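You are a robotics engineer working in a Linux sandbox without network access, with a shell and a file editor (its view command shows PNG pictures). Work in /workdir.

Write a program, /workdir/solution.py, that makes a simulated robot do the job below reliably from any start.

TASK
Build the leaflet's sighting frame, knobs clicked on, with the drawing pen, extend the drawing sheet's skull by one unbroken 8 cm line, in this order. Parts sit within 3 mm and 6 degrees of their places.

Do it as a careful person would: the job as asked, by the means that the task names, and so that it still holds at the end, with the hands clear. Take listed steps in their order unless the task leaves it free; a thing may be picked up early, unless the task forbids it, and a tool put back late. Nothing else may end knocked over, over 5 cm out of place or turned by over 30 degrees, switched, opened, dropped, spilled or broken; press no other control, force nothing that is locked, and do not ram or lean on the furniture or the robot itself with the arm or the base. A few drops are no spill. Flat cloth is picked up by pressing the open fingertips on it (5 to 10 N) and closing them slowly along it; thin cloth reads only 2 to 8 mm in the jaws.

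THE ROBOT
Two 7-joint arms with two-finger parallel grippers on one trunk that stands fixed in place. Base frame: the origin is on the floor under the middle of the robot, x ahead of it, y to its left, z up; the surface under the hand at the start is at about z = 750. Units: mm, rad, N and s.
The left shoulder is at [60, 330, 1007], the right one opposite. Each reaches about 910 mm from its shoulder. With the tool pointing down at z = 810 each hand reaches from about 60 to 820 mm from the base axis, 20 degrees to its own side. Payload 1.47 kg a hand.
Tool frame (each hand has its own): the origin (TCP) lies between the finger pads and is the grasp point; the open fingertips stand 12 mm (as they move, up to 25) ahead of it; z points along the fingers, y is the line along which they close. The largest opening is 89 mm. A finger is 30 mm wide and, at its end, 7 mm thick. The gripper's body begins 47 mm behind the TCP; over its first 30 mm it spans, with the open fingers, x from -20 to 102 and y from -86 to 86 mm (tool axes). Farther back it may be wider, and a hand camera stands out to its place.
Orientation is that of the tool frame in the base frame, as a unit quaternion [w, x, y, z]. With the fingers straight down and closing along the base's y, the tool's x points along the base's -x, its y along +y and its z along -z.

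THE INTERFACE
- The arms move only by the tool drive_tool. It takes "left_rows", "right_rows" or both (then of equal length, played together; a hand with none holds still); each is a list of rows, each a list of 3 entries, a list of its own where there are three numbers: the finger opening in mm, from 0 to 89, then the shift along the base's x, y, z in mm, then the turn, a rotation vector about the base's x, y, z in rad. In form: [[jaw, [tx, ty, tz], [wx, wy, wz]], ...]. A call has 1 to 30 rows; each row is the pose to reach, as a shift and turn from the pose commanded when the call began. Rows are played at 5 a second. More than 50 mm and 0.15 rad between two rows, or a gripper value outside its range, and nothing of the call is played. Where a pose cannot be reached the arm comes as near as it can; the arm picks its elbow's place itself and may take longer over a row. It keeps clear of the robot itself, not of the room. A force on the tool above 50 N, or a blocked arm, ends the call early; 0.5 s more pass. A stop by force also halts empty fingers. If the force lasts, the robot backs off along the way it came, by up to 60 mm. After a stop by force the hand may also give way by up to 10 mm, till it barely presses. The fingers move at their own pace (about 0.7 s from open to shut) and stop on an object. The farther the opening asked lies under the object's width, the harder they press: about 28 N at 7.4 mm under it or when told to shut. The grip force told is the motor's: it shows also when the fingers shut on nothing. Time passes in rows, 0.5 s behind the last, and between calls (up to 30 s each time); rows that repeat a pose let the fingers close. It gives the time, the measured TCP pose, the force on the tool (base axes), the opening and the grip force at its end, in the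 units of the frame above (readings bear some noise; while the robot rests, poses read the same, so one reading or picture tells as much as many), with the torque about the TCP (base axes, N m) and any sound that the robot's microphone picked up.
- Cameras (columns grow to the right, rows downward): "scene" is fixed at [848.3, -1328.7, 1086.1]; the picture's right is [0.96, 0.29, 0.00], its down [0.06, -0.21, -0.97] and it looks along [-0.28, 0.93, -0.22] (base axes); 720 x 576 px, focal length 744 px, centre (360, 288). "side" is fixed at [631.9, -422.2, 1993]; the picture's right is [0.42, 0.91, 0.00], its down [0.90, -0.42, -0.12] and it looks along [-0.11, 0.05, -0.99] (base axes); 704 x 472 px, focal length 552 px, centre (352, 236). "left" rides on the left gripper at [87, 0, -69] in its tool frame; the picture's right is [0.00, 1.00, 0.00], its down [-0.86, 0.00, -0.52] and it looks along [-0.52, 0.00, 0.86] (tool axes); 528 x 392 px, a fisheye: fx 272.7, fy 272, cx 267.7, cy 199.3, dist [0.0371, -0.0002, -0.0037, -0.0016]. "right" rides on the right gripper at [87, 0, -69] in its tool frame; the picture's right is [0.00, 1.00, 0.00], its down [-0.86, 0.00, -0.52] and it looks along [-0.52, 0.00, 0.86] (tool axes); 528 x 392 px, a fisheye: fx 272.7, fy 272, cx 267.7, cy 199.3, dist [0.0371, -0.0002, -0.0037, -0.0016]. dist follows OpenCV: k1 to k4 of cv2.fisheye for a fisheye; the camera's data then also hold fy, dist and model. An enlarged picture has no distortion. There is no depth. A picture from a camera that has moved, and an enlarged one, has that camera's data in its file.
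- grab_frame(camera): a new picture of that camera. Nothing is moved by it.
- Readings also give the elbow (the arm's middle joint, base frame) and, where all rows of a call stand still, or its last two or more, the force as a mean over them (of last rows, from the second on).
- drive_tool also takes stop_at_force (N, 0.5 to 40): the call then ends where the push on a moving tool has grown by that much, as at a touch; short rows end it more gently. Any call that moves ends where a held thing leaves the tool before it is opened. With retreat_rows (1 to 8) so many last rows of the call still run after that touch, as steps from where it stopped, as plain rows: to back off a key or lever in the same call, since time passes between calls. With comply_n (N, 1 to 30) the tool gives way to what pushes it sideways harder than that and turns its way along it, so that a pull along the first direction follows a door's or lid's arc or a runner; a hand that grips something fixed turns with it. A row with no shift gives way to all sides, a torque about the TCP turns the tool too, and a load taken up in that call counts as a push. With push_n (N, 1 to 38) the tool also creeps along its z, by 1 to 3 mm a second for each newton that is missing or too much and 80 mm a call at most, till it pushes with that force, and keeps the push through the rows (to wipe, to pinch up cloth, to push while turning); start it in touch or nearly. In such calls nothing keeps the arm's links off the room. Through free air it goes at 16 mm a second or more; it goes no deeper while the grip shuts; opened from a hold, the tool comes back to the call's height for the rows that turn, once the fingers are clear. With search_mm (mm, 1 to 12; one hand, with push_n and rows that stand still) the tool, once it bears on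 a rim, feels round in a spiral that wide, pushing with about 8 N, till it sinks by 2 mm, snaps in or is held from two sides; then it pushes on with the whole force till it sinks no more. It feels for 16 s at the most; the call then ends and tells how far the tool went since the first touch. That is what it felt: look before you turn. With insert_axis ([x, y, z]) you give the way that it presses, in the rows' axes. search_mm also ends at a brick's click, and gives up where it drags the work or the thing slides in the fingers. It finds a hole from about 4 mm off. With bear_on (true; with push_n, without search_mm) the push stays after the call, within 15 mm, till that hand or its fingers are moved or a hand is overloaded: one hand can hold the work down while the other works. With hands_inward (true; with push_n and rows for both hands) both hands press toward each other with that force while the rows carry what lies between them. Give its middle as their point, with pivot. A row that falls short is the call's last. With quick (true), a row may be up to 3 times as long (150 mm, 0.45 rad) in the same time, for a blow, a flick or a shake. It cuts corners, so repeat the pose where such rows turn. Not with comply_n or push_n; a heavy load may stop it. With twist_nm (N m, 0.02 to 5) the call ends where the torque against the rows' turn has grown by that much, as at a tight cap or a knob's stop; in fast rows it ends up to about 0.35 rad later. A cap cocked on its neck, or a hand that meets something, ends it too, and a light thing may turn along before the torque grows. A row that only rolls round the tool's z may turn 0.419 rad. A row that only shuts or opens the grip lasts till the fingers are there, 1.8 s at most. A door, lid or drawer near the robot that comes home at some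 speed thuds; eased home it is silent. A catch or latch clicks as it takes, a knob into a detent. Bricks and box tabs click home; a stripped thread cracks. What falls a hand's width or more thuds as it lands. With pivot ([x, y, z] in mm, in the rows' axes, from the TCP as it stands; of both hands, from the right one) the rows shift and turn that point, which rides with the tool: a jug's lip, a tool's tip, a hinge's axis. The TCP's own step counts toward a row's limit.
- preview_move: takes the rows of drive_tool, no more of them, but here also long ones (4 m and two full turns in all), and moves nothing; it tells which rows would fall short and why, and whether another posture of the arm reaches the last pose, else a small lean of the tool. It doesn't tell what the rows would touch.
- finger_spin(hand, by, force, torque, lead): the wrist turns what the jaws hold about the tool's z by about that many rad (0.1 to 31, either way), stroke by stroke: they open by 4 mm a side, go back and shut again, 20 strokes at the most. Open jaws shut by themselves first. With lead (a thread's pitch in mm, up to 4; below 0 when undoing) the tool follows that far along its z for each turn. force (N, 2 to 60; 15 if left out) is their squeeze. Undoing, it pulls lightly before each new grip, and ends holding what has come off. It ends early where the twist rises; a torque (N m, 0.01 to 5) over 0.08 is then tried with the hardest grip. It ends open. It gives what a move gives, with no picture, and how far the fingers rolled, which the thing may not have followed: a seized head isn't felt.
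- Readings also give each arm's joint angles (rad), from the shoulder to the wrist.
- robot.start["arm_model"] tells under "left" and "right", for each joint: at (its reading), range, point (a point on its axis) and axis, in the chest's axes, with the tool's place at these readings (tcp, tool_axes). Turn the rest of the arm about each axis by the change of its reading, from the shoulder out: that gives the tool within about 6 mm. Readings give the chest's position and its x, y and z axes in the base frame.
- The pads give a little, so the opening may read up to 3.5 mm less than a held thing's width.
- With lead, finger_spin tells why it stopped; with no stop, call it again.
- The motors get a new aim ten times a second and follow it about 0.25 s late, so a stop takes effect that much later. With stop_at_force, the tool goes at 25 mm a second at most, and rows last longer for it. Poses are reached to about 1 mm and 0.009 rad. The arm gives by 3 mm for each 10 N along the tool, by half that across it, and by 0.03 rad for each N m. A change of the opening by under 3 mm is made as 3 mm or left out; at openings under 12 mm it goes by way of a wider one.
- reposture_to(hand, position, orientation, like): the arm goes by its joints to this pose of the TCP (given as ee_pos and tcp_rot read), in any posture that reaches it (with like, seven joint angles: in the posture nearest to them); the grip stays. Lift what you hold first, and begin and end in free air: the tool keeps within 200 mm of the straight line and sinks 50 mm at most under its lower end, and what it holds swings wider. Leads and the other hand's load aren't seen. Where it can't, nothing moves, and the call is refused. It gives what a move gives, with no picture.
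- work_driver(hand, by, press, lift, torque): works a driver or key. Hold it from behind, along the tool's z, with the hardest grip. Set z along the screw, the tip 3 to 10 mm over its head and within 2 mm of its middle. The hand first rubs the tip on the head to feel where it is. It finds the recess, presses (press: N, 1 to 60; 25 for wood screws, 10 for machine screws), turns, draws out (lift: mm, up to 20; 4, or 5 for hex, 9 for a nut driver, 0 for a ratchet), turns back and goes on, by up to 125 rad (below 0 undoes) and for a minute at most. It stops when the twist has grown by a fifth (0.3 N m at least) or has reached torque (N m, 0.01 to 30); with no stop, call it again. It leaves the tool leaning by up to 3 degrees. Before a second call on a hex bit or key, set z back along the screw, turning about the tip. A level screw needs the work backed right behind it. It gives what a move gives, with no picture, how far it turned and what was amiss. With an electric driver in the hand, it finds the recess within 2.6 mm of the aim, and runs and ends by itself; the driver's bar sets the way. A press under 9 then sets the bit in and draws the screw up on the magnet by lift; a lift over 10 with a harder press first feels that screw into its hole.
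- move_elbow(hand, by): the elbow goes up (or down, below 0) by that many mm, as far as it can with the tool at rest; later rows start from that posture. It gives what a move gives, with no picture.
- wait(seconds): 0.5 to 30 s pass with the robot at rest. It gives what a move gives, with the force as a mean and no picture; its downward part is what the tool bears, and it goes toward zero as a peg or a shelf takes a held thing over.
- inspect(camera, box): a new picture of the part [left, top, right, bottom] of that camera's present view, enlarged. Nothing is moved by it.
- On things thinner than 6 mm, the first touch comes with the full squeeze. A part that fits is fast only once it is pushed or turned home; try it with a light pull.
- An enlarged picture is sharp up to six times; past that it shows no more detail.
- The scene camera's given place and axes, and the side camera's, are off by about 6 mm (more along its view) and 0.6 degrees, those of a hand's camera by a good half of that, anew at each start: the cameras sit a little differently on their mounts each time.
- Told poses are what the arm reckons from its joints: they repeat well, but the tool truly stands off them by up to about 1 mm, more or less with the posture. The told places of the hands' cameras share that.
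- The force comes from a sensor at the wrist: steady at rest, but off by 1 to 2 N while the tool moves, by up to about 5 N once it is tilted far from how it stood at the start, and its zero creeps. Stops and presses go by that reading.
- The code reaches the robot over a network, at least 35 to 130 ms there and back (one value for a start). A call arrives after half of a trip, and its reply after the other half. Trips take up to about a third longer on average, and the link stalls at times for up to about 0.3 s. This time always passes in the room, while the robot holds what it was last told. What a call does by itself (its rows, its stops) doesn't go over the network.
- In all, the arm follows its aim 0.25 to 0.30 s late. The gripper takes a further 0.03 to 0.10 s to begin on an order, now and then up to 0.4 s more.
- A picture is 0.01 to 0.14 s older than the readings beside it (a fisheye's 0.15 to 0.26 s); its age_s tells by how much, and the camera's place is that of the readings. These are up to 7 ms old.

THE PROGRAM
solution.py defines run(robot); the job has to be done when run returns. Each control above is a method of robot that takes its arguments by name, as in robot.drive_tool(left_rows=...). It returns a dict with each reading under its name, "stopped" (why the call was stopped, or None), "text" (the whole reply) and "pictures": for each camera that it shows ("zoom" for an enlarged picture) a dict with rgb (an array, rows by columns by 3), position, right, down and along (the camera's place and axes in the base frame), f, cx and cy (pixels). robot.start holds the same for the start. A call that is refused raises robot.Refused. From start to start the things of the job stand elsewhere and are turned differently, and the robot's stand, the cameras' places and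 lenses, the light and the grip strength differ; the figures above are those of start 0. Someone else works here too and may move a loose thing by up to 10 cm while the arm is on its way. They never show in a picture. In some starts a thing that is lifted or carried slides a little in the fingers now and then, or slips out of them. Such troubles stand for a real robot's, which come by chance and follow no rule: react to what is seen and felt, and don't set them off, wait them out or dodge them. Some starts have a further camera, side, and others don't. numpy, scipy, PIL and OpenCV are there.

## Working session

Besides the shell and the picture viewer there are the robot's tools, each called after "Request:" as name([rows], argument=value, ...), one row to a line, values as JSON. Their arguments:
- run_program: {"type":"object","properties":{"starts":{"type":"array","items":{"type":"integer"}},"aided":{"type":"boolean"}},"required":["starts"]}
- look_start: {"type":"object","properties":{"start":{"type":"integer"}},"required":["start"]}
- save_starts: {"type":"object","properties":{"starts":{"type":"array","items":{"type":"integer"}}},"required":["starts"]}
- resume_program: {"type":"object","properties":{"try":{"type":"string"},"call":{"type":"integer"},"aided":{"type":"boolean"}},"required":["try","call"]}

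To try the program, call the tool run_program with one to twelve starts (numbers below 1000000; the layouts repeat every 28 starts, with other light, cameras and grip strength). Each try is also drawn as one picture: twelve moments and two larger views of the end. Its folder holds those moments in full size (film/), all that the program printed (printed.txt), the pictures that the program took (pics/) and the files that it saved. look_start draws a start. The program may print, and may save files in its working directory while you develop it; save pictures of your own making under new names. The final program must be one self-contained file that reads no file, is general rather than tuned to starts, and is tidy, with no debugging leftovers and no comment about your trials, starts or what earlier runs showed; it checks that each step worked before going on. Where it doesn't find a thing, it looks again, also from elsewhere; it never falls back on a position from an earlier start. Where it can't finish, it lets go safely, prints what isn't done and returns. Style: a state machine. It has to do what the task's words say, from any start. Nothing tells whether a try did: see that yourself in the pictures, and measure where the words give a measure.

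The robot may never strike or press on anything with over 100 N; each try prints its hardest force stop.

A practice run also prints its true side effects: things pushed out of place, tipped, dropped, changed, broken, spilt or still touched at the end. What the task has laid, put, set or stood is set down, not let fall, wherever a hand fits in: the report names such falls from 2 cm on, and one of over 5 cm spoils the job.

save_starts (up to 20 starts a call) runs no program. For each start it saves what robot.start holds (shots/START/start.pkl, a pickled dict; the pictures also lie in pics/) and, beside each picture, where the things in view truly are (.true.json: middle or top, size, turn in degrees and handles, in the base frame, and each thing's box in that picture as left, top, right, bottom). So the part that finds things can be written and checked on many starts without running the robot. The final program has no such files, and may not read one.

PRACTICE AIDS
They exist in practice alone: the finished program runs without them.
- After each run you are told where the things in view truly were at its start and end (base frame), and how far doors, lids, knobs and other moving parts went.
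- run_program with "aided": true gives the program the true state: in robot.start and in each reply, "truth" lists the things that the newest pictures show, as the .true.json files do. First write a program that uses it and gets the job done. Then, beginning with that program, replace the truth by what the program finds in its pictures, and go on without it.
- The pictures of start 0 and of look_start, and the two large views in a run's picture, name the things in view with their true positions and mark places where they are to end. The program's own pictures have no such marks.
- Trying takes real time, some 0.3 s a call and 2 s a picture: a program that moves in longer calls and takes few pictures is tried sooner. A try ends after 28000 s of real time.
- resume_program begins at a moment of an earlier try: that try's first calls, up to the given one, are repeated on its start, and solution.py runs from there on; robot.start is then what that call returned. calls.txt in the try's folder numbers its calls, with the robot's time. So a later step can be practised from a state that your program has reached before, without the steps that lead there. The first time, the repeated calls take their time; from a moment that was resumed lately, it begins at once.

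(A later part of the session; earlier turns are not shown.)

```bash
cd /workdir; cat src/c_fit.py src/d_parts.py
```

```text
# ---------------------------------------------------------------------------- pictures

def camera_pose(picture):
    T = np.eye(4)
    axes = np.column_stack([picture['right'], picture['down'], picture['along']])
    T[:3, :3] = Rotation.from_matrix(axes).as_matrix()
    T[:3, 3] = picture['position']
    return T


class Shot:
    """A picture with the pose of its camera, and of the hand and jaws that it rides on."""

    def __init__(self, picture, camera, tool, opening):
        self.picture, self.camera, self.tool, self.opening = picture, camera, tool, opening
        self.rgb = np.asarray(picture['rgb'], np.float32)
        self.size = np.array(self.rgb.shape[1::-1])
        self.eye = camera[:3, 3]

    def project(self, points):
        lens = self.picture
        d = (np.asarray(points, float) - self.eye) @ self.camera[:3, :3]
        if lens.get('model') == 'fisheye':
            radius = np.maximum(norm(d[..., :2]), 1e-9)
            angle = np.arctan2(radius, d[..., 2])
            scale = angle * np.polyval([*lens['dist'][::-1], 1], angle ** 2) / radius
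        else:
            scale = 1 / np.maximum(d[..., 2], 1e-3)
        focal = [lens['f'], lens.get('fy', lens['f'])]
        return d[..., :2] * scale[..., None] * focal + [lens['cx'] - 0.5, lens['cy'] - 0.5]

    def inside(self, pixels, margin=2):
        return np.all((pixels >= margin) & (pixels <= self.size - 1 - margin), axis=-1)

    def sample(self, pixels, image=None):
        grid = pixels.reshape(-1, pixels.shape[-2], 2).astype(np.float32)
        found = cv2.remap(self.rgb if image is None else image, grid[..., 0], grid[..., 1],
                          cv2.INTER_LINEAR, borderMode=cv2.BORDER_REPLICATE)
        return found.reshape(*pixels.shape[:-1], -1)

    def sees_pixels(self, pixels):
        """Which pixels are in the picture and show something other than the hand."""
        mask = np.ones(self.rgb.shape[:2], np.float32)
        for low, high in finger_blocks(self.opening).boxes:
            corners = np.stack(np.meshgrid(*np.linspace(low, high, 4).T), -1).reshape(-1, 3)
            outline = np.clip(self.project(apply(self.tool, corners)), -9999, 9999).astype(np.int32)
            cv2.fillConvexPoly(mask, cv2.convexHull(outline), 0)
        return self.inside(pixels) & (self.sample(pixels, mask)[..., 0] > 0.99)

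    def sees(self, points, others=()):
        """Which points are in the picture and hidden neither by the hand nor by `others`."""
        seen = self.inside(self.project(points))
        for T, shape in [(self.tool, finger_blocks(self.opening)), *others]:
            back = inverse(T)
            seen &= ~shape.hides(apply(back, points), apply(back, self.eye))
        return seen


# ---------------------------------------------------------------------------- edge fitting

class EdgeProfiles:
    """Brightness steps across a shape's expected edges, in a set of pictures."""

    SMOOTH = 1.0         # px
    WEAKEST = 1.6        # grey levels per px

    def __init__(self, views, T, frame, spread, others):
        rows = [self._locate(shot, shape, T, frame, others) for shot, shape in views]
        self.count = sum(len(row[0]) for row in rows)
        self.in_view = np.mean([row[4] for row in rows])
        if self.count < 8:
            return
        self.slope = np.vstack([row[3] for row in rows])
        self.half = int(np.clip(3 * np.percentile(norm(self.slope * spread), 90), 8, 130))
        steps = np.vstack([self._steps(shot, *row[:3]) for (shot, _), row in zip(views, rows)
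                           if len(row[0])])
        self._find_peaks(steps)

    @staticmethod
    def _locate(shot, shape, T, frame, others):
        """Pixels, normals, polarity and pose derivative of the edge points in view, and their share."""
        points, along, dark = shape.edges(apply(inverse(T), shot.eye))
        points, along, dark = apply(T, points), along @ T[:3, :3].T, dark @ T[:3, :3].T
        pixels = shot.project(points)
        tangent = shot.project(points + 0.05 * along) - pixels
        scale = shot.picture['f'] / norm(points - shot.eye)
        seen = shot.inside(pixels, 6) if shape.on_hand else shot.sees(points, others)
        keep = seen & (norm(tangent) > 0.01 * scale)
        points, pixels, dark = points[keep], pixels[keep], dark[keep]
        normal = unit(tangent[keep]) @ [[0, 1], [-1, 0]]

        def across(step):
            return np.sum((shot.project(points + 0.01 * step) - pixels) * normal, axis=1) * 100

        axes = frame[:3, :3].T
        slope = [across(axis) for axis in axes]
        slope += [100 * across(np.cross(axis, points - frame[:3, 3]) / 100) for axis in axes]
        return pixels, normal, np.sign(across(dark)), np.column_stack(slope), seen.mean()

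    def _steps(self, shot, pixels, normal, polarity):
        offsets = np.arange(-self.half, self.half + 1)
        line = pixels[:, None] + normal[:, None] * offsets[:, None]
        tangent = (normal @ [[0, -1], [1, 0]])[:, None]
        image = cv2.GaussianBlur(shot.rgb, (0, 0), 0.7)
        colours = np.mean([shot.sample(line + k * tangent, image) for k in (-3, -1.5, 0, 1.5, 3)], 0)
        change = gaussian_filter1d(colours, self.SMOOTH, axis=1, order=1)
        steps = norm(change) / np.sqrt(3)
        steps[change.sum(2) * polarity[:, None] > 0] = 0
        return steps * shot.inside(line)

    def _find_peaks(self, steps):
        """For every place on every profile: where the nearest step is, and how clear."""
        left, mid, right = steps[:, :-2], steps[:, 1:-1], steps[:, 2:]
        rival = cv2.dilate(steps.astype(np.float32), np.ones((1, 9)))[:, 1:-1]
        peak = (mid > left) & (mid >= right) & (mid > self.WEAKEST) & (mid > 0.5 * rival)
        index = np.arange(mid.shape[1])
        exact = index + 0.5 * (left - right) / np.minimum(left - 2 * mid + right, -1e-6)
        before = np.maximum.accumulate(np.where(peak, index, -999), axis=1)
        after = np.minimum.accumulate(np.where(peak, index, 999)[:, ::-1], axis=1)[:, ::-1]
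        nearest = np.where(index - before < after - index, before, after)
        none = np.abs(nearest) == 999
        nearest[none] = 0
        self.offset = np.take_along_axis(exact, nearest, 1) - (self.half - 1)
        height = np.take_along_axis(mid, nearest, 1)
        self.clarity = np.where(none, 0, height / (height + 2.0))

    def match(self, moves, width):
        """Target offsets and their weights, for each of several trial moves of the shape."""
        expected = moves @ self.slope.T
        column = np.clip(np.rint(expected).astype(int) + self.half - 1, 0, 2 * self.half - 2)
        row = np.arange(self.count)
        target = self.offset[row, column]
        return target, self.clarity[row, column] * np.exp(-0.5 * ((target - expected) / width) ** 2)

    def solve(self, spread, prior, so_far):
        """The best move within `spread`, and its support from 0 to 1."""
        def merit(moves, width):
            support = self.match(moves, width)[1].mean(1)
            return support - 0.004 * np.sum(((moves + so_far) / prior) ** 2, axis=1)

        moves = np.random.default_rng(0).normal(size=(2500, 6)) * spread * 1.2
        moves[0] = 0
        width = max(2.0, self.half / 16)
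        moves = moves[np.r_[0, np.argsort(-merit(moves, width))[:40]]]
        trust = min(1.0, 60 / self.count)
        for width in np.geomspace(1.5 * width, 1.2, 12):
            target, weight = self.match(moves, width)
            weight *= trust * 2 / width ** 2
            system = np.einsum('mn,ni,nj->mij', weight, self.slope, self.slope, optimize=True)
            system += np.diag(prior ** -2.0)
            pull = (weight * target) @ self.slope - so_far / prior ** 2
            moves = np.linalg.solve(system, pull[..., None])[..., 0]
        best = np.argmax(merit(moves, 1.5))
        support = self.match(moves[best:best + 1], 1.5)[1].mean()
        return moves[best], support


@dataclass
class Fit:
    pose: np.ndarray
    support: float
    in_view: float

    @property
    def evidence(self):
        """The support, discounted where much of the shape is hidden."""
        return self.support * min(1.0, self.in_view / 0.7)


def fit_shape(views, guess, prior, frame=None, others=()):
    """Fit a shape's pose to pictures of it.

    `views` lists (shot, shape).  `prior` is how far the guess may be off along and about the axes
    of `frame` (the guess's own by default).  `others` lists (pose, shape) of things in the way.
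    """
    frame = guess if frame is None else frame
    prior = np.maximum(np.asarray(prior, float), 1e-5)
    total, found = np.zeros(6), Fit(guess, 0.0, 0.0)
    for share in (1.0, 0.25, 0.05):
        profiles = EdgeProfiles(views, found.pose, frame, prior * share, others)
        if profiles.count < 8:
            return Fit(guess, 0.0, 0.0)
        move, support = profiles.solve(prior * share, prior, total)
        total += move
        found = Fit(frame @ pose(move[:3], move[3:]) @ inverse(frame) @ found.pose, support, profiles.in_view)
    return found


# ---------------------------------------------------------------------------- the kit
# Each thing's frame has its origin in the middle of its underside.

TABLE_Z = 750.0
SHEET_Z = TABLE_Z + 0.3
POST_X, POST_Y, ROD_Y = 80.0, 48.0, -52.0


def plate_shape(half_x, half_y, height):
    return Shape().box((-half_x, -half_y, 0), (half_x, half_y, height), spacing=4)


def base_shape():
    shape = plate_shape(99.8, 74.8, 22)
    corners = 9.4 * np.array([(1, 1, 0), (-1, 1, 0), (-1, -1, 0), (1, -1, 0)])
    for x in (-POST_X, POST_X):
        middle = np.array([x, POST_Y, 22])
        for a, b in zip(corners, np.roll(corners, 1, axis=0)):
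            shape.line(middle + a, middle + b, [UP], dark=-unit(a + b), spacing=1.2)
    return shape.hole((0, ROD_Y, 22), 5.3)


def leaflet_shape():
    shape = Shape()
    for x in (-210, 210):
        shape.line((x, -96, 2), (x, 96, 2), spacing=5).line((x, -96, 2), (x, 38, 265), spacing=5)
    return shape.line((-210, -96, 2), (210, -96, 2), spacing=8).line((-210, 38, 265), (210, 38, 265), spacing=8)


def post_shape():
    """Two flanges with a groove between them on either side, flared at the top, and a pin."""
    shape = Shape().box((-9, -9, 0), (9, 9, 142.4), axes=(2,), spacing=4)
    for sx, sy in ((1, 1), (1, -1), (-1, 1), (-1, -1)):
        front, side = (sx, 0, 0), (0, sy, 0)
        for a, b, faces, spacing in (((9, 9, 0), (9, 2.4, 0), [front], 0.7), ((9, 9, 0), (0, 9, 0), [side], 0.9),
                                     ((9, 2.4, 0), (9, 2.4, 130), [front], 8),
                                     ((9, 9, 142.4), (0, 9, 142.4), [UP], 1.2),
                                     ((9, 3.8, 142.4), (0, 3.8, 142.4), [UP], 1.2),
                                     ((9, 9, 142.4), (9, 3.8, 142.4), [UP], 1)):
            shape.line(np.multiply(a, (sx, sy, 1)), np.multiply(b, (sx, sy, 1)), faces, spacing=spacing)
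    return shape.turned((4, 143), (4, 159.8), (2.2, 163.7), (0, 163.7))


def bottom_rail_shape():
    shape = Shape().box((-69.7, -6.9, 0.3), (69.7, 6.9, 19.2), spacing=3)
    return shape.box((-75, -2, 1.3), (-70, 2, 18.7), spacing=1).box((70, -2, 1.3), (75, 2, 18.7), spacing=1)


def pane_shape():
    """A clear plate with a grid of dark bars in it."""
    shape = Shape().box((-75, -2, 0), (75, 2, 104), spacing=6)
    shape.boxes = []
    for x in np.arange(-65, 66, 26):
        shape.dark_bar((x - 0.5, -2.1, 0), (x + 0.5, 2.1, 104), 2, 8)
        shape.dark_bar((x - 0.5, -2.1, 103.9), (x + 0.5, 2.1, 104), 1, 0.8)
    for z in np.arange(13, 92, 26):
        shape.dark_bar((-70, -2.1, z - 0.5), (70, 2.1, z + 0.5), 0, 8)
    return shape


def top_rail_shape():
    shape = Shape().box((-94.8, -9.9, 0), (94.8, 9.9, 10), spacing=3)
    return shape.hole((-POST_X, 0, 10), 4.75).hole((POST_X, 0, 10), 4.75)


def knob_shape():
    return Shape().turned((0, 0), (7, 0), (7.4, 2.5), (8.2, 5), (9.7, 8), (10, 11), (9.6, 14), (8.7, 16.5),
                          (6.2, 18.8), (3, 19.8), (0, 20))


def rod_shape():
    return Shape().turned((0, 0), (3.6, 0), (5, 1.6), (5, 71.4), (3.6, 73), (0, 73))


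def sleeve_shape():
    return Shape().turned((0, 0), (8.9, 0), (8.9, 39.3), (8.2, 40), (0, 40)).hole((0, 0, 40), 5.9)


def peep_shape():
    shape = Shape().turned((0, 0), (8.8, 0), (8.8, 15.2), (5.5, 19))
    out = circle(60)[:, [0, 2, 1]]
    out = out[out[:, 2] > -0.8]
    for side in (-1, 1):
        shape._mark((0, 1.7 * side, 33.5) + 14.9 * out, np.cross((0, 1, 0), out), [(0, side, 0), out])
    return shape.block((-10, -2, 22), (10, 2, 44)).block((-14, -2, 28), (14, 2, 38))


def pen_shape():
    """The pen as if it stood on its tip, with the cap on its back end."""
    return Shape().turned((0, 0), (0.4, 0), (2.1, 5.5), (3.8, 13.5), (5.1, 31.5), (5.8, 60), (5.95, 102),
                          (6.4, 102.2), (6.55, 144.5), (5, 146.5), (0, 146.5))


@dataclass(eq=False)
class Thing:
    name: str
    shape: Shape
    solids: list
    pose: np.ndarray = None


@dataclass(eq=False)
class Part(Thing):
    width: float = 0.0              # between the jaws while it stands
    grips: list = ()                # tool poses in its frame while it stands, the best first
    turns: int = 2                  # in how many turns about z it looks the same
    rests: list = ()                # the poses in which it can lie on the plane z = 0
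    holds: list = ()                # where on its long axis it can be taken while it lies
    slot: tuple = ()                # where it comes on the board
    seat: tuple = ()                # where it goes on the base
    entry: float = 0.0              # how far over its seat it first meets the frame
    mates: list = ()                # the parts that guide it there
    fall: float = 0.0               # how far over its seat the hand has to let go
    peek: float = 0.0               # how far to its side the hand goes to see it
    tint: tuple = None              # for parts that may stand beside the board
    last_seen: np.ndarray = None    # where to look first while its pose is unknown
    done: bool = False

    @property
    def height(self):
        return max(box[2, 3] + box[2, 2] for box in self.solids)

    @property
    def middle(self):
        return UP * self.height / 2

    @property
    def size(self):
        """How far it reaches from its middle."""
        return max(norm(np.abs(box[:3, 3] - self.middle) + np.diag(box)[:3]) for box in self.solids)


ROUND = 16
STANDING = np.eye(4)


def lying(height, slope=0.0, spin=0.0):
    """A part on its side: its foot at that height, its z axis rising by `slope`."""
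    return pose(UP * height, (0, np.pi / 2 - slope, 0)) @ pose(turn=UP * spin)


def grips_at(z, yaws=(0.0,), pitches=(0.0, 0.25, -0.25, 0.45), x=0.0):
    return [hand_down((x, 0, z), yaw, pitch) for pitch in pitches for yaw in yaws]


def knob_grips():
    """The bulb sits just behind the fingertips; in tight places, near a corner of the pads."""
    ways = ((0, 0, 8), (0, 8, 8), (0, -8, 8), (0.3, -8, 6.3), (-0.3, 8, 6.3), (0.55, -10, 6.3), (-0.55, 10, 6.3))
    return [hand_down((0, 0, 11), 0.0, pitch) @ pose((-aside, 0, behind - fingertip(20)))
            for pitch, aside, behind in ways]


def kit():
    """The frame's parts in the leaflet's order."""
    posts = [Part('post', post_shape(), [upright(9, 9, 142), upright(4, 4, 164)], width=18,
                  grips=grips_at(125, (0.0, np.pi / 2)), rests=[STANDING, lying(9), lying(9, 0, np.pi / 2)],
                  holds=[(0, 0, 100), (0, 0, 70), (0, 0, 130)], slot=(x, 80, 4),
                  seat=(side * POST_X, POST_Y, 4), entry=18) for x, side in ((130, -1), (55, 1))]
    bottom_rail = Part('bottom rail', bottom_rail_shape(), [upright(75, 7, 19.5)], width=14,
                       grips=[hand_down((-42, 0, 36), 0.0, 0.27)], rests=[STANDING, pose(UP * 7, (np.pi / 2, 0, 0))],
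                       holds=[(0, 0, 10), (40, 0, 10), (-40, 0, 10)], slot=(-90, -55, 18),
                       seat=(0, POST_Y, 22), entry=146, mates=posts, fall=10)
    pane = Part('grid pane', pane_shape(), [upright(75, 2, 104)], width=4, grips=grips_at(102, x=15), peek=50,
                rests=[pose(UP * 2, (np.pi / 2, 0, 0))], slot=(-85, 80, 4), seat=(0, POST_Y, 42), entry=126,
                mates=posts)
    top_rail = Part('top rail', top_rail_shape(), [upright(95, 10, 10)], width=20,
                    grips=[*grips_at(24), hand_down((0, 0, 26.5))], rests=[STANDING, pose(UP * 10, (np.pi / 2, 0, 0))],
                    holds=[(0, 0, 5), (40, 0, 5), (-40, 0, 5)], slot=(-80, 10, 25), seat=(0, POST_Y, 146),
                    entry=22, mates=posts)
    knobs = [Part('knob', knob_shape(), [upright(10, 10, 20)], width=20, grips=knob_grips(), turns=ROUND,
                  rests=[STANDING, lying(7, 0.27)], holds=[(0, 0, 11)], slot=(x, -60, 18),
                  seat=(post.seat[0], POST_Y, 156), entry=12, mates=[post], tint=(-0.7, 1.7, -1.0))
             for x, post in zip((80, 140), posts)]
    rod = Part('sight rod', rod_shape(), [upright(5, 5, 73)], width=10, grips=grips_at(70), turns=ROUND,
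               rests=[STANDING, lying(5)], holds=[(0, 0, 52), (0, 0, 36)], slot=(70, 15, 4),
               seat=(0, ROD_Y, 4), entry=18)
    sleeve = Part('sight sleeve', sleeve_shape(), [upright(9, 9, 40)], width=18, grips=grips_at(42),
                  turns=ROUND, rests=[STANDING, lying(9)], holds=[(0, 0, 28), (0, 0, 20)], slot=(135, 15, 18),
                  seat=(0, ROD_Y, 22), entry=55, mates=[rod], tint=(1.0, -1.7, 0.7))
    peep = Part('peep sight', peep_shape(), [upright(9, 9, 19), upright(15, 2, 48)], width=4,
                grips=grips_at(50), rests=[STANDING, lying(9, -0.15, np.pi / 2)], holds=[(0, 0, 8)],
                slot=(20, -75, 18), seat=(0, ROD_Y, 62), entry=15, mates=[rod])
    return [*posts, bottom_rail, pane, top_rail, *knobs, rod, sleeve, peep]


def drawing_pen():
    return Part('drawing pen', pen_shape(), [upright(6, 6, 146)], turns=ROUND, rests=[lying(6)],
                holds=[(0, 0, 84)])
```

```bash
cd /workdir; cat src/e_search.py src/f_arm.py
```

```text
# ---------------------------------------------------------------------------- coarse search

class TopView:
    """A picture laid out on level planes round a point of the table."""

    DIRECTIONS = 12

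    def __init__(self, shot, centre, reach, cell):
        self.shot, self.cell = shot, cell
        self.half = int(reach / cell) + 1
        steps = np.arange(-self.half, self.half + 1) * cell
        self.grid = np.stack(np.meshgrid(centre[0] + steps, centre[1] + steps), -1)
        self.cache = {}

    def colours(self, z):
        """The colours on the plane at height z, and where it is in view."""
        points = np.dstack([self.grid, np.full(self.grid.shape[:2], z)])
        pixels = self.shot.project(points)
        return self.shot.sample(pixels), self.shot.sees_pixels(pixels)

    def contrast(self, z):
        """For each direction: how clearly the colour changes that way and not at right angles."""
        if z not in self.cache:
            colours, seen = self.colours(z)
            logs = cv2.GaussianBlur(np.log(colours + 10), (0, 0), 1.2)
            dx, dy = (np.gradient(logs, axis=k) for k in (1, 0))
            angles = np.arange(self.DIRECTIONS) * np.pi / self.DIRECTIONS
            change = np.array([norm(dx * np.cos(a) + dy * np.sin(a)) for a in angles], np.float32)
            change = np.maximum(change - np.roll(change, self.DIRECTIONS // 2, axis=0), 0)
            self.cache[z] = np.where(seen, change / (change + 0.05), np.float32(0.2))
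        return self.cache[z]


def search_outline(shot, shape, around, reach, yaws, cell=2.5, count=4):
    """The poses, within `reach` of the pose `around` and turned by `yaws`, that best show a shape."""
    size = max(norm(np.concatenate(shape.marks)[:, 0]))
    view = TopView(shot, around[:2, 3], reach + 1.3 * size + 4 * cell, cell)
    n = int(reach / cell)
    best, best_yaw = np.zeros((2 * n + 1, 2 * n + 1)), np.zeros((2 * n + 1, 2 * n + 1))
    for yaw in yaws:
        T = shifted(pose(turn=UP * yaw) @ shifted(around, -around[:3, 3]), around[:3, 3])
        points, along, _ = shape.edges(apply(inverse(T), shot.eye))
        pick = slice(None, None, max(1, len(points) // 70))
        points, along = apply(T, points[pick]), along[pick] @ T[:3, :3].T
        ray, levels = points - shot.eye, np.round(points[:, 2] / 4) * 4
        spots = points + ray * ((levels - points[:, 2]) / ray[:, 2])[:, None]
        across = np.cross(along, ray)
        turns = np.rint(np.arctan2(across[:, 1], across[:, 0]) / np.pi * view.DIRECTIONS).astype(int)
        corners = np.rint((spots - T[:3, 3])[:, :2] / cell).astype(int) + view.half - n
        score = sum(view.contrast(z)[k % view.DIRECTIONS, j:j + 2 * n + 1, i:i + 2 * n + 1]
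                    for z, k, (i, j) in zip(levels, turns, corners)) / len(points)
        best_yaw[score > best] = yaw
        best = np.maximum(best, score)
    peaks = np.argwhere(best == cv2.dilate(best, np.ones((9, 9))))
    peaks = peaks[np.argsort(-best[tuple(peaks.T)])[:count]]
    return [shifted(pose(turn=UP * best_yaw[j, i]) @ shifted(around, -around[:3, 3]),
                    around[:3, 3] + [(i - n) * cell, (j - n) * cell, 0]) for j, i in peaks]


def search_colour(shot, tint, size, around, reach, count=4):
    """Points near `around`, at its height, where a spot under `size` wide stands out in a tint.

    `tint` weighs the logarithms of red, green and blue.
    """
    view = TopView(shot, around, reach, 1.5)
    colours, seen = view.colours(around[2])
    spot = cv2.GaussianBlur(np.log(colours + 10) @ np.float32(tint), (0, 0), 2.5)
    r = int(size / 2 / view.cell)
    spot = seen * (spot - cv2.dilate(spot, cv2.circle(np.zeros((2 * r + 1,) * 2, np.uint8), (r, r), r, 1)))
    peaks = np.argwhere((spot == cv2.dilate(spot, np.ones((r, r)))) & (spot > 0.18))
    peaks = peaks[np.argsort(-spot[tuple(peaks.T)])[:count]]
    return [np.r_[view.grid[j, i], around[2]] for j, i in peaks]


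class InkView(TopView):
    """A top view of the drawing sheet: where there is paper, and how dark the lines on it are."""

    def __init__(self, shot, centre, reach, others):
        super().__init__(shot, centre, reach, 0.4)
        colours, seen = self.colours(SHEET_Z)
        coarse = np.dstack([self.grid, np.full(seen.shape, SHEET_Z)])[::4, ::4]
        free = cv2.resize(shot.sees(coarse, others).astype(np.uint8), seen.shape, interpolation=cv2.INTER_NEAREST)
        seen = cv2.erode(free & seen, disc(15), borderValue=0) > 0
        blank = cv2.medianBlur(colours.astype(np.uint8), 31).astype(np.float32)
        grey = blank.mean(2)
        white = (blank[..., 0] < 1.4 * blank[..., 2]) & (grey > 0.5 * np.percentile(grey, 95))
        self.paper = seen & (cv2.erode(white.astype(np.uint8), disc(15)) > 0)
        self.no_paper = seen & ~self.paper
        self.ink = self.paper * (1 - cv2.GaussianBlur(colours.mean(2), (0, 0), 1.0) / np.maximum(grey, 1))

    def at(self, image, points):
        """The values of one of the view's images at points of the sheet; 0 outside the view."""
        cells = ((points[..., :2] - self.grid[0, 0]) / self.cell).astype(np.float32)
        return cv2.remap(image.astype(np.float32), cells, None, cv2.INTER_LINEAR)

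    def sketch(self):
        """The points of the largest drawing in view."""
        grain = np.median(np.abs(self.ink[self.paper])) if self.paper.any() else 0
        labels = cv2.connectedComponents((self.ink > max(0.03, 6 * grain)).astype(np.uint8))[1]
        lines = ((np.bincount(labels.ravel()) > 25)[labels] & (labels > 0)).astype(np.uint8)
        labels = cv2.connectedComponents(cv2.dilate(lines, disc(15)))[1] * lines
        sizes = np.bincount(labels[labels > 0], minlength=2)
        points = self.grid[labels == max(1, sizes.argmax())]
        return np.column_stack([points, np.full(len(points), SHEET_Z)])

    def shows_line(self, start, end):
        """Whether the ink runs without a gap between two points; None if too much is hidden."""
        band = strip(start, end, 3, 4)
        in_view = self.at(self.paper, band).min(1) > 0.5
        return bool(np.all(self.at(self.ink, band).max(1)[in_view] > 0.1)) if in_view.mean() > 0.9 else None


def strip(start, end, spare, half_width):
    """A grid of points along a line, row by row across it, but for `spare` mm at either end."""
    along = unit(end - start)
    middle = start + np.arange(spare, norm(end - start) - spare, 0.3)[:, None] * along
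    return middle[:, None] + np.arange(-half_width, half_width, 0.2)[:, None] * np.cross(UP, along)


def loose_end(sketch):
    """The point where a stroke of a sketch ends in the open, and its heading there."""
    def openness(point):
        near = (sketch - point)[norm(sketch - point) < 18, :2]
        return norm(near.mean(0)) - 3 * np.sqrt(np.linalg.eigvalsh(np.cov(near.T, bias=True))[0])

    end = max(sketch[::2], key=openness)
    return end, unit(end - sketch[norm(sketch - end) < 12].mean(0))


def disc(radius):
    return cv2.getStructuringElement(cv2.MORPH_ELLIPSE, (2 * radius + 1,) * 2)


# ---------------------------------------------------------------------------- arms

class ArmModel:
    """Kinematics of one arm, for postures with the elbow up and the third joint at zero."""

    FREE = [0, 1, 3, 4, 5, 6]
    STRAIGHT_ELBOW = 0.4

    def __init__(self, start, side):
        told = start['arm_model'][side]
        chest = np.eye(4)
        chest[:3, :3], chest[:3, 3] = np.transpose(start['chest axes']), start['chest position']
        self.rest, self.limits = np.array(told['at']), np.array(told['range'])
        self.points = apply(chest, told['point'])
        self.axes = unit(np.array(told['axis']) @ chest[:3, :3].T)
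        turn = Rotation.from_matrix(np.transpose(told['tool_axes'])).as_rotvec()
        self.tool = chest @ pose(told['tcp'], turn)

    def forward(self, joints):
        """The tool's pose, and a point on each joint's axis with its direction."""
        turns = Rotation.from_rotvec(self.axes * (joints - self.rest)[:, None]).as_matrix()
        T, step, points, axes = np.eye(4), np.eye(4), [], []
        for turn, point, axis in zip(turns, self.points, self.axes):
            points.append(apply(T, point))
            axes.append(T[:3, :3] @ axis)
            step[:3, :3], step[:3, 3] = turn, point - turn @ point
            T = T @ step
        return T @ self.tool, np.array(points), np.array(axes)

    def solve(self, T):
        """Joint angles for a tool pose, or None where it is out of reach."""
        out = T[:3, 3] - self.points[0]
        joints = np.array([self.axes[0, 2] * np.arctan2(out[1], out[0]), 0.2, 0, 1.6, 0, 1.3, 0])
        now, _, axes = self.forward(joints)
        joints[6] = turn_between(now, T) @ axes[6]
        for _ in range(25):
            now, points, axes = self.forward(joints)
            miss = np.r_[(T[:3, 3] - now[:3, 3]) / 300, turn_between(now, T)]
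            if np.abs(miss).max() < 1e-3:
                joints[6] = wrap(joints[6])
                return joints if self.margin(joints) > 0 else None
            slope = np.vstack([np.cross(axes, now[:3, 3] - points).T / 300, axes.T])[:, self.FREE]
            step = np.linalg.solve(slope.T @ slope + 1e-3 * np.eye(6), slope.T @ miss)
            joints[self.FREE] += step * min(1.0, 0.5 / np.abs(step).max())
        return None

    def solids(self, joints, opening):
        """The hand, wrist and forearm in a posture."""
        T, points, _ = self.forward(joints)
        return [*T @ hand_solids(opening), beam(points[3], points[4], 55, 60), beam(points[4], points[6], 55, 60)]

    def margin(self, joints):
        """How far, in rad, a posture is from joint limits and from a straight elbow or wrist."""
        return min((joints - self.limits[:, 0]).min(), (self.limits[:, 1] - joints).min(),
                   joints[3] - self.STRAIGHT_ELBOW - 0.2, joints[5] - 0.1)


class Arm:
    """One arm with its gripper and hand camera."""

    def __init__(self, robot, side):
        self.robot, self.side = robot, side
        self.model = ArmModel(robot.start, side)
        self.reply = robot.start
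        self.aim = self.tool
        self.jaw = self.opening
        self.lens = robot.start['pictures'][side]
        self.told_mount = inverse(self.model.tool) @ camera_pose(self.lens)
        self.mount = self.told_mount
        self.settled = True
        self.sounds = ''
        self.part = None            # what the jaws hold
        self.held = None            # its pose in the tool frame

    def _read(self, name):
        return np.array(self.reply[f'{self.side}_{name}'], float)

    @property
    def tool(self):
        w, x, y, z = self._read('tcp_rot')
        return pose(self._read('ee_pos'), Rotation.from_quat([x, y, z, w]).as_rotvec())

    @property
    def joints(self):
        return self._read('joint angles')

    @property
    def force(self):
        return self._read('contact_force')

    @property
    def opening(self):
        return float(self._read('gripper_width'))

    @property
    def shoulder(self):
        return self.model.points[0]

    def load(self):
        """The solids that the hand carries, in the tool frame."""
        return [self.held @ box for box in self.part.solids] if self.part else []

    def screens(self):
        """What the held part hides from the camera."""
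        return [(self.tool @ self.held, self.part.shape)] if self.part else []

    def _call(self, control, aim, **arguments):
        """Run a control; returns why it was stopped, or None."""
        self.reply = getattr(self.robot, control)(**arguments)
        self.settled = False
        self.sounds += self.reply.get('heard') or ''
        stopped = self.reply['stopped']
        self.aim = self.tool if stopped or aim is None else aim
        if self.part and self.opening < 1.5:
            raise Trouble(f'the {self.part.name} slipped out of the fingers')
        return stopped

    def follow(self, poses, **options):
        """Drive through the poses, one to a row."""
        rows = [[float(self.jaw), (T[:3, 3] - self.aim[:3, 3]).tolist(),
                 turn_between(self.aim, T).tolist()] for T in poses]
        aim = None if 'push_n' in options or 'comply_n' in options else poses[-1]
        return self._call('drive_tool', aim, **{f'{self.side}_rows': rows}, **options)

    def move(self, T, step=30.0, **options):
        """Go straight to a pose, at `step` mm to a row or as near to that as one call allows."""
        shift, turn = T[:3, 3] - self.aim[:3, 3], turn_between(self.aim, T)
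        n = int(np.clip(np.ceil(max(norm(shift) / step, norm(turn) / 0.1)), 1, 30))
        start = self.aim
        return self.follow([pose(start[:3, 3] + shift * k / n, turn * k / n) @ shifted(start, -start[:3, 3])
                            for k in range(1, n + 1)], **options)

    def go(self, T):
        """Like move, but with no call where the hand is there already."""
        return self.move(T) if norm((T - self.aim)[:3, 3]) > 1 else None

    def swing(self, start, end):
        """Follow the tool's way from one posture to another, in legs that each end in its posture."""
        postures = np.linspace(start, end, 200)
        poses = [self.model.forward(joints)[0] for joints in postures]
        rows = np.cumsum([max(norm((b - a)[:3, 3]) / 36, norm(turn_between(a, b)) / 0.11)
                          for a, b in zip(poses, poses[1:])])
        marks = 1 + np.flatnonzero(np.diff(rows.astype(int), append=-1))
        for leg in np.array_split(marks, 1 + len(marks) // 10):
            stopped = self.follow([poses[k] for k in leg]) or self.reposture(postures[leg[-1]])
            if stopped:
                return stopped
        return None

    def reposture(self, joints):
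        """Bring the elbow back to where the posture has it, with the tool in its place."""
        if np.abs(self.joints - joints).max() < 0.15:
            return None
        x, y, z, w = Rotation.from_matrix(self.aim[:3, :3]).as_quat().tolist()
        try:
            return self._call('reposture_to', self.aim, hand=self.side, position=self.aim[:3, 3].tolist(),
                              orientation=[w, x, y, z], like=joints.tolist())
        except self.robot.Refused:
            return None

    def set_jaw(self, opening):
        self.jaw = opening
        return self.follow([self.aim] * 2)

    def rest(self):
        """Let the arm come to rest; the force is then read as a mean."""
        return self._call('wait', self.aim, seconds=0.5)

    def _shot(self, picture):
        tool = camera_pose(picture) @ inverse(self.told_mount)
        return Shot(picture, tool @ self.mount, tool, self.opening)

    def _settle(self):
        if not self.settled:
            time.sleep(0.35)
            self.settled = True

    def look(self):
        self._settle()
        return self._shot(self.robot.grab_frame(camera=self.side)['pictures'][self.side])

    def zoom(self, points, margin=10.0):
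        """An enlarged picture of these points with `margin` mm round them; None if out of view."""
        view = Shot(self.lens, self.tool @ self.mount, self.tool, self.opening)
        points = np.atleast_2d(points)
        pixels = view.project(points)
        spare = (margin * self.lens['f'] / norm(points - view.eye))[:, None]
        low = np.maximum((pixels - spare).min(0), 0)
        high = np.minimum((pixels + spare).max(0), view.size)
        if np.any(high - low < 4):
            return None
        half = np.minimum(max(44, (high - low).max() / 2), view.size / 2)
        middle = np.clip((low + high) / 2, half, view.size - half)
        self._settle()
        box = np.rint(np.r_[middle - half, middle + half]).astype(int).tolist()
        return self._shot(self.robot.inspect(camera=self.side, box=box)['pictures']['zoom'])

    def calibrate(self):
        """Find how the camera sits on the hand from its view of the open fingers."""
        outline, views = finger_outline(self.opening), []
        for side in (-1, 1):
            finger = [(x, side * (self.opening / 2 + 3), z) for x, z in ((16, 11), (-15, -18))]
            shot = self.zoom(apply(self.tool, finger), 8)
            views.append((Shot(shot.picture, self.told_mount, np.eye(4), shot.opening), outline))
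        found = fit_shape(views, np.eye(4), [5, 5, 5, 0.012, 0.012, 0.012], frame=self.told_mount)
        if found.support < 0.7:
            return False
        self.mount = inverse(found.pose) @ self.told_mount
        return True
```

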